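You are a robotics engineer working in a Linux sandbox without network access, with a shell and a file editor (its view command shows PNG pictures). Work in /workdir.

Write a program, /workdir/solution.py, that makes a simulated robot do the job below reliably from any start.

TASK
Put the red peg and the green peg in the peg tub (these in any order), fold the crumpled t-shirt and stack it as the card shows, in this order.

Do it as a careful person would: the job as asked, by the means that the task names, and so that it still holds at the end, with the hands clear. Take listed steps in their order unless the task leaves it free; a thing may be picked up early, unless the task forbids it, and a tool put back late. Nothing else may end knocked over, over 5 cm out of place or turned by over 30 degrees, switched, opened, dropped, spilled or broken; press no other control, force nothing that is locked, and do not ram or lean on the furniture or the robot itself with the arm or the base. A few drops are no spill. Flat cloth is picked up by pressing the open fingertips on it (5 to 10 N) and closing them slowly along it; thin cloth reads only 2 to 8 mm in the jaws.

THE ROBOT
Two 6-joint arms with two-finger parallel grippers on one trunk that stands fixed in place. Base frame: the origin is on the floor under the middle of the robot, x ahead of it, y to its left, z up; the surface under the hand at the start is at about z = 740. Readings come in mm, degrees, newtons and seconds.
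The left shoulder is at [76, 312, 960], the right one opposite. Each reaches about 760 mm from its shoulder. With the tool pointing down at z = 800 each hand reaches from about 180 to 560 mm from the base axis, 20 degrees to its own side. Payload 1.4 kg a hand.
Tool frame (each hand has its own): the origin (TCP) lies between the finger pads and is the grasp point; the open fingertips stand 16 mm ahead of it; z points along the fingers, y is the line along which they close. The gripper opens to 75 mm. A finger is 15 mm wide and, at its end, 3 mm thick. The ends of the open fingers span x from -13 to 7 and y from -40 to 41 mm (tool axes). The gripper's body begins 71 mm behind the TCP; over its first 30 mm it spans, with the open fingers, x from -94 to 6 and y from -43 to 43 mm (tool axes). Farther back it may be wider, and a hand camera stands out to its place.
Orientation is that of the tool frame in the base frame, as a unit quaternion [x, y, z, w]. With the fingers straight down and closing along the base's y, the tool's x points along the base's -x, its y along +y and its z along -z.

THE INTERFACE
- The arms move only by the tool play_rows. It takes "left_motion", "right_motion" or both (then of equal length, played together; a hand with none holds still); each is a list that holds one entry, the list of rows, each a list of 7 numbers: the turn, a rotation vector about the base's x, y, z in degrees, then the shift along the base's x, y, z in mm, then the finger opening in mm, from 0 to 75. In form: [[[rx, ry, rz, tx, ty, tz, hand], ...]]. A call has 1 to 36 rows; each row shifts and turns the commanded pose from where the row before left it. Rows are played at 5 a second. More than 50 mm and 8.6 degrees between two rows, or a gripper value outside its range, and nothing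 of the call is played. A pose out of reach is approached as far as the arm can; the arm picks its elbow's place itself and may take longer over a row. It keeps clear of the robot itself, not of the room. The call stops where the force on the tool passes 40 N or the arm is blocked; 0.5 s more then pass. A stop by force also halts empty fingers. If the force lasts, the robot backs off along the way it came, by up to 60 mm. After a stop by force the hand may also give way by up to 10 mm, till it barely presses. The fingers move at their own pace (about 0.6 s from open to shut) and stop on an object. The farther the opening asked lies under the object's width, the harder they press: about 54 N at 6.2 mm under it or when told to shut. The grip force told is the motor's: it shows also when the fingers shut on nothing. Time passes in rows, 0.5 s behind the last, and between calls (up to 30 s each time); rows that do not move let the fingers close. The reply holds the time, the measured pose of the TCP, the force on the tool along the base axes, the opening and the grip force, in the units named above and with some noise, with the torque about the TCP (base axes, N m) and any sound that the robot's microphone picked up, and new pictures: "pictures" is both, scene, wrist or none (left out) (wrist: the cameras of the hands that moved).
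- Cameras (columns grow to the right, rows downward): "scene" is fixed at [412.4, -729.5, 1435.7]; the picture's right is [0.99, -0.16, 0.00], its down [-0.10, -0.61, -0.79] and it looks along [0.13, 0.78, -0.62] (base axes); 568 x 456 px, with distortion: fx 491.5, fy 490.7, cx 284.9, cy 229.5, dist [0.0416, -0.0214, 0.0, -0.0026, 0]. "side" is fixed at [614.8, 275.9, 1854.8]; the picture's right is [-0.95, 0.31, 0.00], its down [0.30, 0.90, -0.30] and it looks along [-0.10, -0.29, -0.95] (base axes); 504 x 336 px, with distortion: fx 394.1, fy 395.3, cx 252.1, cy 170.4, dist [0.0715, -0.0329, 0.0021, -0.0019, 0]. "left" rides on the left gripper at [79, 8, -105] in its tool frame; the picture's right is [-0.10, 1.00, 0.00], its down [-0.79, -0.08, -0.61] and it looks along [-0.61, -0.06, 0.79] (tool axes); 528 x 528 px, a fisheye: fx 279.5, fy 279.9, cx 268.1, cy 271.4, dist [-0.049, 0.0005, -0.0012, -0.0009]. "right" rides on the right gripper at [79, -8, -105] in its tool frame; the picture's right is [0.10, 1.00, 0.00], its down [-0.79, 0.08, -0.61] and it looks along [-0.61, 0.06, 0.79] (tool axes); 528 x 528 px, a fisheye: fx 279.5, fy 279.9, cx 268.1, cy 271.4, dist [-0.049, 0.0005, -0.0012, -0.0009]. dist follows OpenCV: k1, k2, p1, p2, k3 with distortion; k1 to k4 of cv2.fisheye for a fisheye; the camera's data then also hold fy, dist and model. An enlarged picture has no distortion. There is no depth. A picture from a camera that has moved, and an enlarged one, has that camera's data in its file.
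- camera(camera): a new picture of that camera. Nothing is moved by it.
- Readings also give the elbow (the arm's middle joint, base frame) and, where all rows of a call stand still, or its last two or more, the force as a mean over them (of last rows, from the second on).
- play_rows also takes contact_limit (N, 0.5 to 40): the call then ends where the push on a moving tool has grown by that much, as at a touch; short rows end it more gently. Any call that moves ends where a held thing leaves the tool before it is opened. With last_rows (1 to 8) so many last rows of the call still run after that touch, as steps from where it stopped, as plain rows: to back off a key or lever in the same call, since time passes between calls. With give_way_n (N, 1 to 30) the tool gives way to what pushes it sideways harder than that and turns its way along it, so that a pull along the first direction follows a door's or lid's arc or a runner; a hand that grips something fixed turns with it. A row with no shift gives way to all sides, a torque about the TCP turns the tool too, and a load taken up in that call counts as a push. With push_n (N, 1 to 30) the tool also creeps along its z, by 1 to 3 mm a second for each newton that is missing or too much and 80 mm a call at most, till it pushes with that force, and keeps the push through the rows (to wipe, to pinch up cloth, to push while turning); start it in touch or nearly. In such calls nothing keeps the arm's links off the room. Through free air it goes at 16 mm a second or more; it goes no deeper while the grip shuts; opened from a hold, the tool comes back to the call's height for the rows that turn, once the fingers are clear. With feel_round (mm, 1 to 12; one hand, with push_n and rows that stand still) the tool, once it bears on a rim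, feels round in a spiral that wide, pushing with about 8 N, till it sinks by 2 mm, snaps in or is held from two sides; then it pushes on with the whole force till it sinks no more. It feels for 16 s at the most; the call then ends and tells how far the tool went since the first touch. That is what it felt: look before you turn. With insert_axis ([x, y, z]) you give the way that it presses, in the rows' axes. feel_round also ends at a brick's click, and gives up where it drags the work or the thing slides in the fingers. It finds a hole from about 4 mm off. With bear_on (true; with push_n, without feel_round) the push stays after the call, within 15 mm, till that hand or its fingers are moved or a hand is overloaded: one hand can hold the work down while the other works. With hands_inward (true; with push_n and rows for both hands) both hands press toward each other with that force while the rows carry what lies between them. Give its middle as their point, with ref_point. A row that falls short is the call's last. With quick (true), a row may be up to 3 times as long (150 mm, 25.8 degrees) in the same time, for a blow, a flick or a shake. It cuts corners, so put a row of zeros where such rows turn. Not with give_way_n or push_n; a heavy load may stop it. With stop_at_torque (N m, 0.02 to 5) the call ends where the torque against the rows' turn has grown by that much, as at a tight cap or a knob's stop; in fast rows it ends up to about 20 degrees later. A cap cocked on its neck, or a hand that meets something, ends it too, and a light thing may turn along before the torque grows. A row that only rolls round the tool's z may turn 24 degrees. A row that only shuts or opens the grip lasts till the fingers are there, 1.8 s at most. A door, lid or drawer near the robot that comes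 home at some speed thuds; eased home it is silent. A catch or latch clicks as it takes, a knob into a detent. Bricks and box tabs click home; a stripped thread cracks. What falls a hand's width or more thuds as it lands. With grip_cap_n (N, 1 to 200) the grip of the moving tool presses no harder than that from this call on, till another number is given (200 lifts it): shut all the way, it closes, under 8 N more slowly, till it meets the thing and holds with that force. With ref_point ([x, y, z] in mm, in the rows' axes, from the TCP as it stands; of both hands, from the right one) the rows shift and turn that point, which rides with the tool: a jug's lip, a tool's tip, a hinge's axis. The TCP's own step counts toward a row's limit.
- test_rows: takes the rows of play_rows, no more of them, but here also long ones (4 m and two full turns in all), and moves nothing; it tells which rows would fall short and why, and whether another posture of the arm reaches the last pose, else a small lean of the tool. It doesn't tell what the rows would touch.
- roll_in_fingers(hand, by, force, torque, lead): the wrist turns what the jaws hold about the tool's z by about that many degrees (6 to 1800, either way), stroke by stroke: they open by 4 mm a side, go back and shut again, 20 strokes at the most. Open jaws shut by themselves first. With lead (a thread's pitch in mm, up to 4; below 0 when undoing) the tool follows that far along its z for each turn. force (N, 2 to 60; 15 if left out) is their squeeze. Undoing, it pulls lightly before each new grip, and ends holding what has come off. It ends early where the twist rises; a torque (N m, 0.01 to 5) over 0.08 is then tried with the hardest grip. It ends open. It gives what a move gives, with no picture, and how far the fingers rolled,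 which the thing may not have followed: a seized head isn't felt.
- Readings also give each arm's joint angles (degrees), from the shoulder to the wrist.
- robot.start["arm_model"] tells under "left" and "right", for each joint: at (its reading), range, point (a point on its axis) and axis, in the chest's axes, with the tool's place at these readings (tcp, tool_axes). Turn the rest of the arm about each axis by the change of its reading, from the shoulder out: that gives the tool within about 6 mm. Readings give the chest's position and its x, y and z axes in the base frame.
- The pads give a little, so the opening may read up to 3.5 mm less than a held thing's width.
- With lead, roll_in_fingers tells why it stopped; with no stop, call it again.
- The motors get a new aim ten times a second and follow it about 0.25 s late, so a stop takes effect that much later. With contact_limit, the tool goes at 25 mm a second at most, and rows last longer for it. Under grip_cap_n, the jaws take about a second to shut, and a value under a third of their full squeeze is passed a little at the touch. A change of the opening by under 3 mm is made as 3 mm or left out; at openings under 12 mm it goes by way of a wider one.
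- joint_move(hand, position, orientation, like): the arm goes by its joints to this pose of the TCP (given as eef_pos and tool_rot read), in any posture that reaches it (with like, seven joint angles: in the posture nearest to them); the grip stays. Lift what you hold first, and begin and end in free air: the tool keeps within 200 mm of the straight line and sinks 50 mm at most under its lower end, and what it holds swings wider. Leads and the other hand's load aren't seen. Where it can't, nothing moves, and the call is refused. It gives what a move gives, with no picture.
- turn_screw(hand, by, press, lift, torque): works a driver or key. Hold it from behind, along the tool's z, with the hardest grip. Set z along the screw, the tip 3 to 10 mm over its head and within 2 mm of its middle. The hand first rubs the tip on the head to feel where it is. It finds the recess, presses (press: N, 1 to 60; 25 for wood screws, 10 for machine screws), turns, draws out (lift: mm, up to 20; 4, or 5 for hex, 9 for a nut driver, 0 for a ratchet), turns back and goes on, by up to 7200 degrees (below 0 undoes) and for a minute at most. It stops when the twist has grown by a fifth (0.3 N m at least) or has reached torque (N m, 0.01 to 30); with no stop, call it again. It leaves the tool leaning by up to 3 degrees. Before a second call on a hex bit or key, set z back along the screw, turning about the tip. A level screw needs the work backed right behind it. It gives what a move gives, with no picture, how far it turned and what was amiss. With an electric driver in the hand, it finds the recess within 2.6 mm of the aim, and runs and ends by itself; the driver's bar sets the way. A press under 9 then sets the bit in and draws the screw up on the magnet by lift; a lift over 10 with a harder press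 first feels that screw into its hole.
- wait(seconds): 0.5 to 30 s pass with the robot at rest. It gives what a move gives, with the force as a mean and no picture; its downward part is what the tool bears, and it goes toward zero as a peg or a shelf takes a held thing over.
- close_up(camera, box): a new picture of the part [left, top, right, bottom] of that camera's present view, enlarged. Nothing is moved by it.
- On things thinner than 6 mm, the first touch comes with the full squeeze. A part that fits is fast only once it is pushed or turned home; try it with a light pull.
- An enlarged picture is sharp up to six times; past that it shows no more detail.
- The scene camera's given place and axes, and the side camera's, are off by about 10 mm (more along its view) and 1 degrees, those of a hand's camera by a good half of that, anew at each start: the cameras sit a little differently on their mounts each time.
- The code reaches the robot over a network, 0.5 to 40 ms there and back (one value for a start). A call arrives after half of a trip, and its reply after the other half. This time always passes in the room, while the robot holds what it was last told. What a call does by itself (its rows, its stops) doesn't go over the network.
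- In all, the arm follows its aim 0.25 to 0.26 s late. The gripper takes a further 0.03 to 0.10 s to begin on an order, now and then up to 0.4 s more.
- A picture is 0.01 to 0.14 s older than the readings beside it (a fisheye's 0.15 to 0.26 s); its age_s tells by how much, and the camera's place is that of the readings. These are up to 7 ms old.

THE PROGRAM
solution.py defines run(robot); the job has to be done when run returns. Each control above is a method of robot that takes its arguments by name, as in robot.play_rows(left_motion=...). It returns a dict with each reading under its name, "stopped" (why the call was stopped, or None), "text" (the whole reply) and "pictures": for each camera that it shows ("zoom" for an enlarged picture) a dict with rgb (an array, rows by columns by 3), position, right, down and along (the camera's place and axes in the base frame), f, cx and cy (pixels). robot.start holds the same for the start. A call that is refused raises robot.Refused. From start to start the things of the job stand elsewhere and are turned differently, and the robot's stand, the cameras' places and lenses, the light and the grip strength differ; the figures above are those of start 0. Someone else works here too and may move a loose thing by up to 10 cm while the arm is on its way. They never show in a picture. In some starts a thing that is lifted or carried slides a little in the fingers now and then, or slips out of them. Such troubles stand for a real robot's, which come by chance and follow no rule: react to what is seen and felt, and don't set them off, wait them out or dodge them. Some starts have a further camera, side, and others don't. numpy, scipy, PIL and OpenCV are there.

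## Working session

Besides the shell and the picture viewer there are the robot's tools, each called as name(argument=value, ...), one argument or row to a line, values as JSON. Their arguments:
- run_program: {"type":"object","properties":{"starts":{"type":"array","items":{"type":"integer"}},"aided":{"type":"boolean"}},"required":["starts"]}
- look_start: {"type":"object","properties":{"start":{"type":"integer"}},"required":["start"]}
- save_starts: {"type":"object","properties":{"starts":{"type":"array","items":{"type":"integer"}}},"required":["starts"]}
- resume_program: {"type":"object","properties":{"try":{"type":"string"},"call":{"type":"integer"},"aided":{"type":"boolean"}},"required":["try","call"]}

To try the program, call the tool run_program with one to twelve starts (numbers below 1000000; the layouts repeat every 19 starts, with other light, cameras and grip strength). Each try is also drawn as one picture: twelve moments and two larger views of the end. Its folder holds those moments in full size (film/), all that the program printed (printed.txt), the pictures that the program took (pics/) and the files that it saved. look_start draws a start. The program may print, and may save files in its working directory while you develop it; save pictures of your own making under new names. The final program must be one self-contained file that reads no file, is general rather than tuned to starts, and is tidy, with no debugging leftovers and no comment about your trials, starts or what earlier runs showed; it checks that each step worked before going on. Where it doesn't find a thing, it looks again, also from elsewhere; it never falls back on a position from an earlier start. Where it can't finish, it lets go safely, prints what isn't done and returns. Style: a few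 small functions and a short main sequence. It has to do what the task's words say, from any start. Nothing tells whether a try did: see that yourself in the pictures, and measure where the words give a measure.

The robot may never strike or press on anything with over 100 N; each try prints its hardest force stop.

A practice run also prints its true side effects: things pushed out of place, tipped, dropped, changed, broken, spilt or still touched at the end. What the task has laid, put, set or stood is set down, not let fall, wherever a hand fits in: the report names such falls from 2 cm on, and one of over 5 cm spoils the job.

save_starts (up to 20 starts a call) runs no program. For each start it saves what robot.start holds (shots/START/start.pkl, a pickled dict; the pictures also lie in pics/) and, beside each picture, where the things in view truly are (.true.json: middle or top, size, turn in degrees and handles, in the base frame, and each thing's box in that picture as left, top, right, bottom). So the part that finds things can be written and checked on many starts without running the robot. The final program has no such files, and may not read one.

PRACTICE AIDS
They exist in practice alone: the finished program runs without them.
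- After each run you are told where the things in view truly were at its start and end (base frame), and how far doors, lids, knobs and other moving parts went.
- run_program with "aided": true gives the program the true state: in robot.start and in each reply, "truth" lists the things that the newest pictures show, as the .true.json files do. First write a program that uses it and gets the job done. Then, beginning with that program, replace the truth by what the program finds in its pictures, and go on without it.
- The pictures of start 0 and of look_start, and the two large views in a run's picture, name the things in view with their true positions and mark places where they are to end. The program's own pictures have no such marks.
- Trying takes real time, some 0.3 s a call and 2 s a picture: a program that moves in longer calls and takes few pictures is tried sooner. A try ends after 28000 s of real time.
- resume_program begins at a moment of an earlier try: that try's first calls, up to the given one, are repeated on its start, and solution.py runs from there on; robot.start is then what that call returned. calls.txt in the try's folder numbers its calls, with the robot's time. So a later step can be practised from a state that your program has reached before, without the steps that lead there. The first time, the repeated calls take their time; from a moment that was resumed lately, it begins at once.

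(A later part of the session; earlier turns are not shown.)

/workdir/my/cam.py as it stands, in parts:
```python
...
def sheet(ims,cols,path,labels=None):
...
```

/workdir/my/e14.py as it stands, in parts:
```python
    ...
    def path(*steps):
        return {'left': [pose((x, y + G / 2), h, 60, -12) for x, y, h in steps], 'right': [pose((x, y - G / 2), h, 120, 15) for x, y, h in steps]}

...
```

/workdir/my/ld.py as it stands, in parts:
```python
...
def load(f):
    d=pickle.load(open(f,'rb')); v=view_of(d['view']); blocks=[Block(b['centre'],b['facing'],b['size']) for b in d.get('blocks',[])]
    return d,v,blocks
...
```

```bash
cd /workdir; grep -h "^##" runs/032_start{0,2,3,4,5,8,10,12,1,6,7}/log.txt | grep -v "look\|end\|_hang" | cut -c1-170; H=3 G="(150,-640),(660,-40)" python3 my/show.py 2.6 8 'runs/032_start*/k*held*' 'runs/032_start*/k*near*' 'runs/032_start*/k*strip*' 'runs/032_start*/k*packet*'; python3 -c "
from PIL import Image; print(Image.open('my/a.png').size)"
```

```text
## 7 A t=208.3 open 0.8 top 873.0 [[496, -532, 758], [242, -520, 794], [243, -167, 873], [569, -258, 741], [382, -123, 742]]
## 9 low t=217.1 open 0.83 top 870.0 [[518, -517, 756], [243, -507, 792], [243, -169, 870], [557, -217, 741], [382, -104, 742]]
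## 11 slow t=227.0 open 0.78 top 872.0 [[502, -531, 754], [241, -521, 794], [243, -167, 872], [582, -247, 741], [365, -142, 742]]
## 13 dip t=235.8 open 0.84 top 867.0 [[512, -530, 756], [238, -520, 788], [244, -171, 867], [591, -243, 741], [379, -115, 742]]
## 14 held t=251.7 open 0.81 top 767.0 [[522, -527, 750], [315, -509, 747], [322, -165, 767], [586, -227, 741], [382, -111, 743]]
## 15 near t=260.2 open 0.77 top 765.0 [[519, -528, 750], [313, -504, 747], [380, -165, 759], [586, -227, 741], [392, -108, 742]]
## 16 strip t=283.1 open 0.52 top 783.0 [[396, -522, 744], [316, -501, 747], [383, -161, 754], [371, -202, 772], [398, -109, 742]]
## 17 packet t=304.6 open 0.34 top 788.0 [[471, -59, 742], [473, -267, 742], [385, -149, 751], [332, -67, 748], [474, -116, 742]]
## 7 low t=184.3 open 0.75 top 877.0 [[495, -509, 743], [229, -481, 790], [245, -167, 866], [584, -175, 741], [344, -137, 742]]
## 9 slow t=194.1 open 0.79 top 876.0 [[488, -528, 742], [229, -496, 792], [245, -171, 866], [590, -215, 746], [360, -116, 751]]
## 11 dip t=202.5 open 0.76 top 876.0 [[494, -523, 742], [228, -496, 790], [243, -172, 865], [576, -204, 747], [344, -142, 742]]
## 13 A t=210.8 open 0.81 top 876.0 [[491, -529, 743], [229, -499, 790], [244, -173, 866], [583, -217, 744], [351, -106, 743]]
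## 14 held t=226.7 open 0.75 top 780.0 [[493, -515, 742], [333, -472, 746], [325, -167, 766], [591, -185, 744], [351, -94, 742]]
## 15 near t=234.5 open 0.75 top 778.0 [[493, -515, 742], [333, -471, 746], [349, -150, 758], [591, -185, 744], [359, -88, 742]]
## 16 strip t=249.7 open 0.5 top 784.0 [[484, -413, 742], [339, -465, 751], [344, -139, 756], [316, -96, 759], [360, -87, 742]]
## 17 packet t=270.6 open 0.34 top 792.0 [[485, -24, 742], [425, -268, 742], [370, -236, 752], [370, -120, 745], [485, -127, 748]]
## 6 slack t=165.0 open 0.8 top 866.0 [[508, -539, 754], [254, -510, 783], [226, -147, 856], [463, -257, 742], [417, -129, 742]]
## 8 out t=173.1 open 0.74 top 866.0 [[506, -545, 759], [255, -530, 781], [231, -152, 857], [530, -335, 741], [422, -174, 742]]
## 10 lead t=181.2 open 0.73 top 870.0 [[508, -538, 756], [256, -530, 785], [231, -155, 862], [507, -309, 741], [424, -175, 742]]
## 12 level t=190.2 open 0.75 top 868.0 [[482, -562, 754], [253, -534, 783], [233, -157, 861], [571, -366, 741], [426, -177, 742]]
## 13 held t=205.0 open 0.65 top 784.0 [[511, -531, 756], [335, -501, 746], [313, -150, 762], [468, -298, 741], [420, -159, 742]]
## 14 near t=213.0 open 0.66 top 784.0 [[511, -531, 756], [336, -501, 746], [299, -140, 758], [468, -298, 741], [419, -158, 742]]
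## 15 strip t=227.1 open 0.46 top 789.0 [[436, -542, 747], [336, -500, 746], [309, -146, 758], [410, -257, 787], [421, -158, 742]]
## 6 slow t=166.3 open 0.78 top 870.0 [[531, -533, 746], [250, -537, 786], [246, -174, 859], [584, -260, 741], [404, -156, 742]]
## 8 dip t=174.7 open 0.8 top 874.0 [[530, -534, 745], [248, -537, 786], [244, -173, 863], [593, -289, 741], [404, -145, 742]]
## 10 A t=182.4 open 0.81 top 872.0 [[525, -538, 754], [254, -540, 788], [241, -174, 861], [619, -274, 741], [407, -149, 742]]
## 12 low t=190.2 open 0.85 top 868.0 [[522, -539, 756], [246, -525, 785], [242, -175, 857], [597, -251, 741], [411, -128, 742]]
## 13 held t=205.6 open 0.76 top 781.0 [[515, -539, 758], [331, -523, 747], [323, -168, 761], [585, -265, 741], [406, -136, 742]]
## 14 near t=214.2 open 0.75 top 767.0 [[515, -540, 758], [332, -522, 747], [367, -175, 751], [585, -265, 741], [409, -133, 742]]
## 15 strip t=239.3 open 0.49 top 776.0 [[418, -518, 760], [338, -517, 747], [377, -172, 750], [397, -208, 759], [421, -132, 742]]
## 16 packet t=260.3 open 0.33 top 782.0 [[465, -111, 741], [447, -282, 742], [409, -179, 756], [350, -34, 764], [473, -121, 772]]
## 6 out t=166.4 open 0.84 top 864.0 [[495, -572, 757], [245, -504, 785], [249, -168, 860], [576, -286, 741], [419, -140, 743]]
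## 8 lead t=174.3 open 0.8 top 869.0 [[503, -539, 742], [247, -504, 787], [248, -167, 865], [579, -271, 741], [389, -135, 742]]
## 10 level t=183.5 open 0.81 top 865.0 [[471, -579, 750], [245, -506, 786], [246, -164, 864], [574, -334, 741], [427, -158, 745]]
## 12 slack t=191.5 open 0.85 top 862.0 [[502, -558, 751], [244, -480, 787], [246, -165, 862], [559, -264, 741], [429, -123, 742]]
## 13 held t=207.3 open 0.74 top 781.0 [[511, -556, 750], [321, -504, 745], [324, -163, 764], [503, -271, 741], [416, -137, 742]]
## 14 near t=214.9 open 0.74 top 776.0 [[511, -556, 750], [321, -504, 745], [335, -162, 759], [503, -271, 741], [417, -137, 742]]
## 15 strip t=232.9 open 0.55 top 780.0 [[515, -498, 747], [331, -491, 745], [345, -151, 758], [446, -220, 749], [419, -120, 742]]
## 6 A t=179.2 open 0.78 top 867.0 [[522, -531, 758], [261, -511, 792], [239, -159, 866], [551, -290, 741], [434, -147, 744]]
## 8 slack t=187.2 open 0.85 top 865.0 [[530, -529, 751], [259, -490, 792], [240, -157, 865], [540, -257, 741], [436, -107, 744]]
## 10 out t=195.7 open 0.73 top 866.0 [[525, -519, 759], [262, -510, 791], [242, -159, 865], [580, -286, 742], [438, -167, 743]]
## 12 lead t=204.0 open 0.75 top 865.0 [[515, -526, 753], [261, -513, 791], [241, -159, 864], [573, -314, 741], [419, -152, 742]]
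## 13 held t=218.6 open 0.75 top 781.0 [[528, -532, 754], [329, -508, 750], [317, -154, 758], [590, -301, 741], [430, -125, 745]]
## 14 near t=227.1 open 0.74 top 781.0 [[528, -532, 754], [330, -508, 748], [366, -153, 751], [590, -301, 741], [433, -124, 742]]
## 15 strip t=239.6 open 0.49 top 782.0 [[402, -519, 747], [332, -504, 749], [375, -153, 751], [395, -225, 776], [444, -125, 742]]
## 16 packet t=260.9 open 0.39 top 783.0 [[513, -111, 764], [477, -260, 742], [430, -167, 763], [292, -12, 775], [466, -82, 750]]
## 6 low t=163.9 open 0.68 top 876.0 [[510, -497, 748], [242, -482, 784], [256, -183, 870], [567, -187, 741], [371, -224, 742]]
## 8 out t=172.4 open 0.71 top 875.0 [[501, -515, 747], [240, -498, 788], [252, -188, 869], [594, -226, 741], [365, -210, 742]]
## 10 lead t=180.8 open 0.7 top 872.0 [[481, -489, 752], [242, -497, 787], [253, -188, 866], [598, -204, 745], [366, -195, 742]]
## 12 level t=189.8 open 0.76 top 871.0 [[475, -519, 753], [242, -498, 786], [244, -189, 867], [594, -256, 742], [384, -147, 742]]
## 13 held t=204.4 open 0.74 top 780.0 [[518, -492, 748], [320, -489, 747], [330, -187, 773], [606, -180, 742], [362, -121, 742]]
## 14 near t=212.7 open 0.71 top 779.0 [[513, -494, 749], [321, -480, 746], [358, -192, 768], [606, -181, 742], [373, -120, 742]]
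## 15 strip t=225.4 open 0.48 top 778.0 [[397, -488, 745], [323, -478, 746], [351, -189, 762], [339, -137, 762], [369, -120, 742]]
## 16 packet t=246.6 open 0.31 top 799.0 [[464, -194, 756], [404, -349, 761], [461, -267, 746], [425, -190, 746], [398, -166, 769]]
## 6 slow t=167.2 open 0.81 top 873.0 [[504, -526, 757], [239, -522, 791], [243, -167, 871], [584, -257, 741], [381, -131, 742]]
## 8 lead t=175.4 open 0.75 top 873.0 [[496, -502, 743], [237, -523, 793], [242, -166, 871], [582, -256, 741], [359, -134, 742]]
## 10 level t=184.3 open 0.77 top 874.0 [[477, -541, 742], [234, -524, 791], [242, -166, 872], [562, -323, 741], [400, -149, 744]]
## 12 slack t=192.9 open 0.84 top 874.0 [[510, -524, 756], [237, -503, 786], [242, -164, 872], [591, -256, 741], [395, -115, 742]]
## 13 held t=206.9 open 0.75 top 774.0 [[511, -524, 754], [319, -508, 747], [321, -161, 771], [552, -243, 741], [379, -122, 742]]
## 14 near t=214.7 open 0.75 top 771.0 [[511, -524, 754], [320, -508, 747], [334, -162, 762], [552, -243, 741], [381, -121, 742]]
## 15 strip t=229.1 open 0.52 top 773.0 [[430, -526, 747], [320, -508, 747], [336, -160, 762], [385, -196, 749], [380, -118, 742]]
## 16 packet t=250.6 open 0.38 top 782.0 [[494, -93, 748], [456, -316, 742], [407, -189, 750], [340, -28, 752], [491, -130, 745]]
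## 7 level t=217.9 open 0.76 top 868.0 [[470, -543, 761], [239, -523, 783], [259, -136, 845], [595, -287, 742], [382, -138, 742]]
## 9 slack t=226.4 open 0.78 top 866.0 [[485, -528, 756], [240, -500, 787], [265, -128, 848], [503, -236, 741], [382, -110, 742]]
## 11 out t=235.0 open 0.78 top 866.0 [[469, -537, 752], [239, -521, 784], [265, -138, 848], [499, -274, 741], [369, -117, 742]]
## 13 lead t=243.6 open 0.77 top 867.0 [[484, -528, 757], [243, -520, 789], [252, -137, 842], [528, -276, 741], [369, -117, 742]]
## 14 held t=258.1 open 0.7 top 775.0 [[474, -529, 757], [324, -486, 746], [322, -133, 754], [469, -185, 741], [371, -105, 746]]
## 7 dip t=200.3 open 0.72 top 859.0 [[503, -560, 747], [250, -522, 778], [255, -133, 848], [464, -337, 748], [433, -175, 742]]
## 8 lead t=208.1 open 0.63 top 874.0 [[244, -449, 794], [512, -414, 743], [580, -183, 755], [206, -163, 856], [400, -162, 743]]
## 10 level t=216.6 open 0.66 top 876.0 [[245, -453, 792], [480, -464, 756], [572, -223, 741], [206, -165, 853], [418, -165, 742]]
## 11 held t=230.2 open 0.58 top 793.0 [[319, -445, 746], [523, -433, 750], [525, -171, 741], [303, -158, 789], [415, -169, 742]]
(1848, 788)
```

View /workdir/my/a.png

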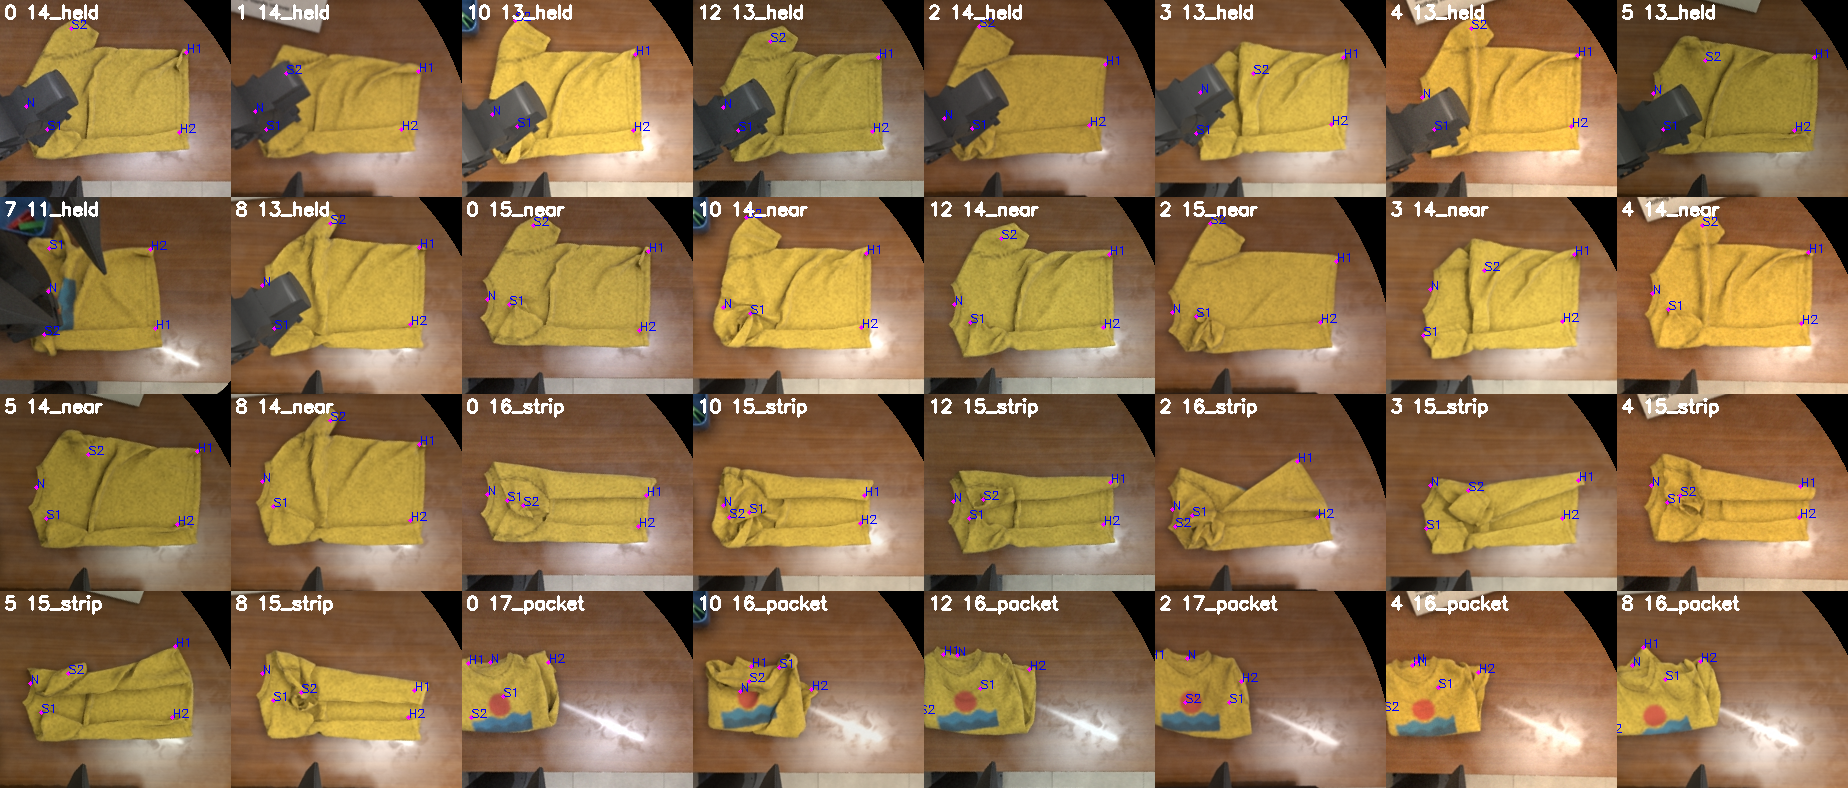

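```bash
cd /workdir; H=3 G="(200,-600),(660,-60)" python3 my/show.py 1.4 5 runs/032_start{0,10,12,4,8}/k*near* runs/032_start{0,10,12,4,8}/k*strip*; cp my/a.png my/b.png; H=10 G="(200,-400),(560,60)" python3 my/show.py 1.2 5 runs/032_start{0,10,12,4,8}/k*packet*; python3 - <<'E'
from PIL import Image
a,b=Image.open('my/b.png'),Image.open('my/a.png')
im=Image.new('RGB',(max(a.width,b.width),a.height+b.height)); im.paste(a,(0,0)); im.paste(b,(0,a.height)); im.save('my/a.png'); print(im.size)
E
```

```text
(1930, 958)
```

View /workdir/my/a.png

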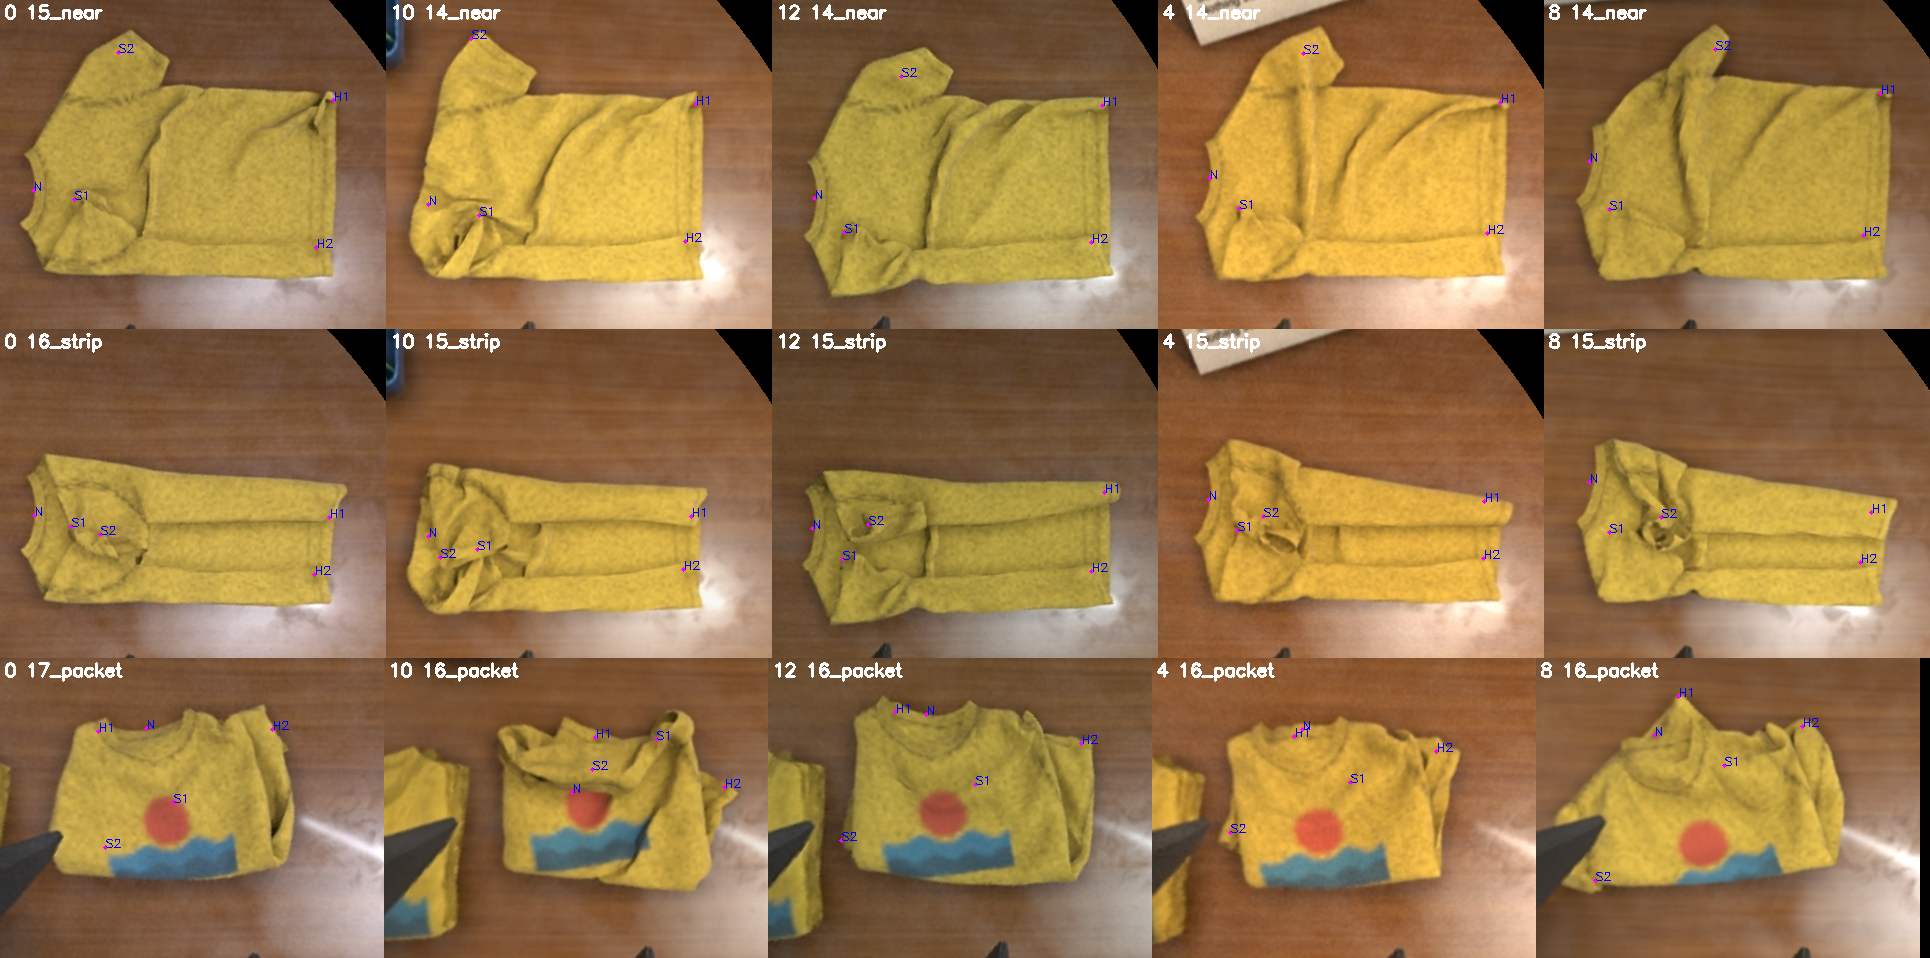

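```bash
cd /workdir && cat > my/pk.py <<'E'
import sys,glob,pickle,cv2,numpy as np
sys.path.insert(0,'/workdir/my'); import cam
w,cols=int(sys.argv[1]),int(sys.argv[2]); ims=[];L=[]
for f in [f for p in sys.argv[3:] for f in sorted(glob.glob(p))]:
    d=pickle.load(open(f,'rb'))
    if 'picture' in d:
        im=d['picture']['rgb']; k=w/max(im.shape[:2]); im=cv2.resize(im,None,fx=k,fy=k,interpolation=cv2.INTER_AREA)
        ims.append(cv2.copyMakeBorder(im,0,w-im.shape[0],0,w-im.shape[1],0)); L.append(f.split('start')[1].replace('/k',' ')[:-4])
cam.sheet(ims,cols,'/workdir/my/a.png',L)
E
python3 my/pk.py 240 8 'runs/032_start0/k*' 'runs/032_start8/k*' 'runs/032_start12/k*' 'runs/032_start5/k*'
```

```text
(no output)
```

View /workdir/my/a.png

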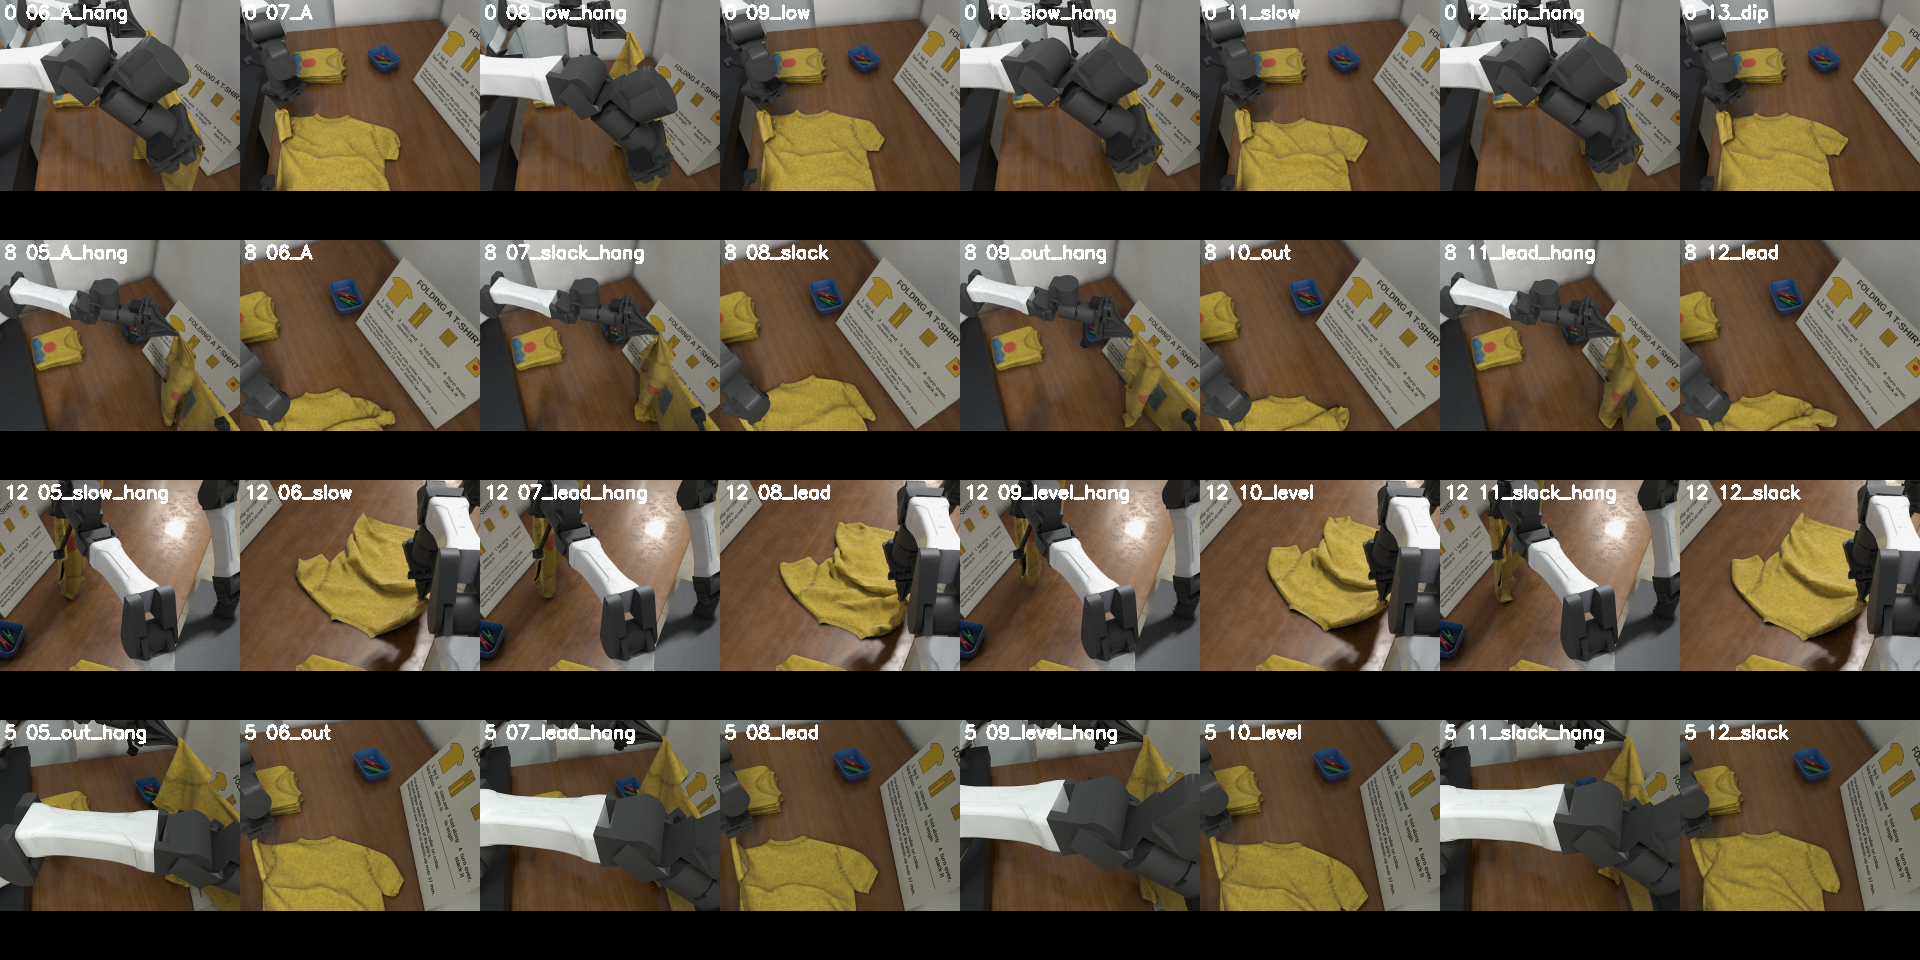

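```bash
cd /workdir; wc -l my/*.py; cat my/mk.sh
```

```text
    84 my/ba.py
     8 my/c1.py
    52 my/c2.py
    11 my/c3.py
    20 my/c4.py
    13 my/c5.py
    49 my/cam.py
    16 my/coll.py
    10 my/d1.py
    19 my/d2.py
    21 my/d3.py
    12 my/d4.py
    14 my/d5.py
     9 my/d6.py
    16 my/d7.py
    14 my/d8.py
    58 my/dev.py
    28 my/e1.py
    34 my/e10.py
    41 my/e11.py
    34 my/e12.py
    27 my/e13.py
    24 my/e14.py
    19 my/e15.py
    96 my/e2.py
    14 my/e3.py
   168 my/e4.py
    13 my/e5.py
    37 my/e6.py
    11 my/e7.py
    25 my/e8.py
    27 my/e9.py
   102 my/fold.py
   119 my/kin.py
    11 my/ld.py
   141 my/lib.py
     8 my/m1.py
    35 my/m2.py
    71 my/m3.py
    22 my/maps.py
    42 my/mock.py
   104 my/motion.py
    86 my/pegs.py
     3 my/pics.py
     9 my/pk.py
   163 my/rig.py
    19 my/rv.py
   203 my/see.py
    91 my/shirt.py
    21 my/show.py
   130 my/spread.py
    22 my/st1.py
    15 my/st2.py
    25 my/sv.py
    13 my/t1.py
    30 my/t2.py
    24 my/t3.py
    20 my/t4.py
     9 my/t5.py
    27 my/t6.py
     5 my/t7.py
    15 my/t8.py
    14 my/t9.py
    14 my/tab.py
    97 my/things.py
    16 my/tops.py
  2750 total
#!/bin/bash
cd /workdir/my; ./build.sh my/kin.py my/see.py my/rig.py my/things.py my/pegs.py my/shirt.py my/spread.py my/fold.py my/dev.py my/$1.py; python3 -m pyflakes ../solution.py 2>/dev/null
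```

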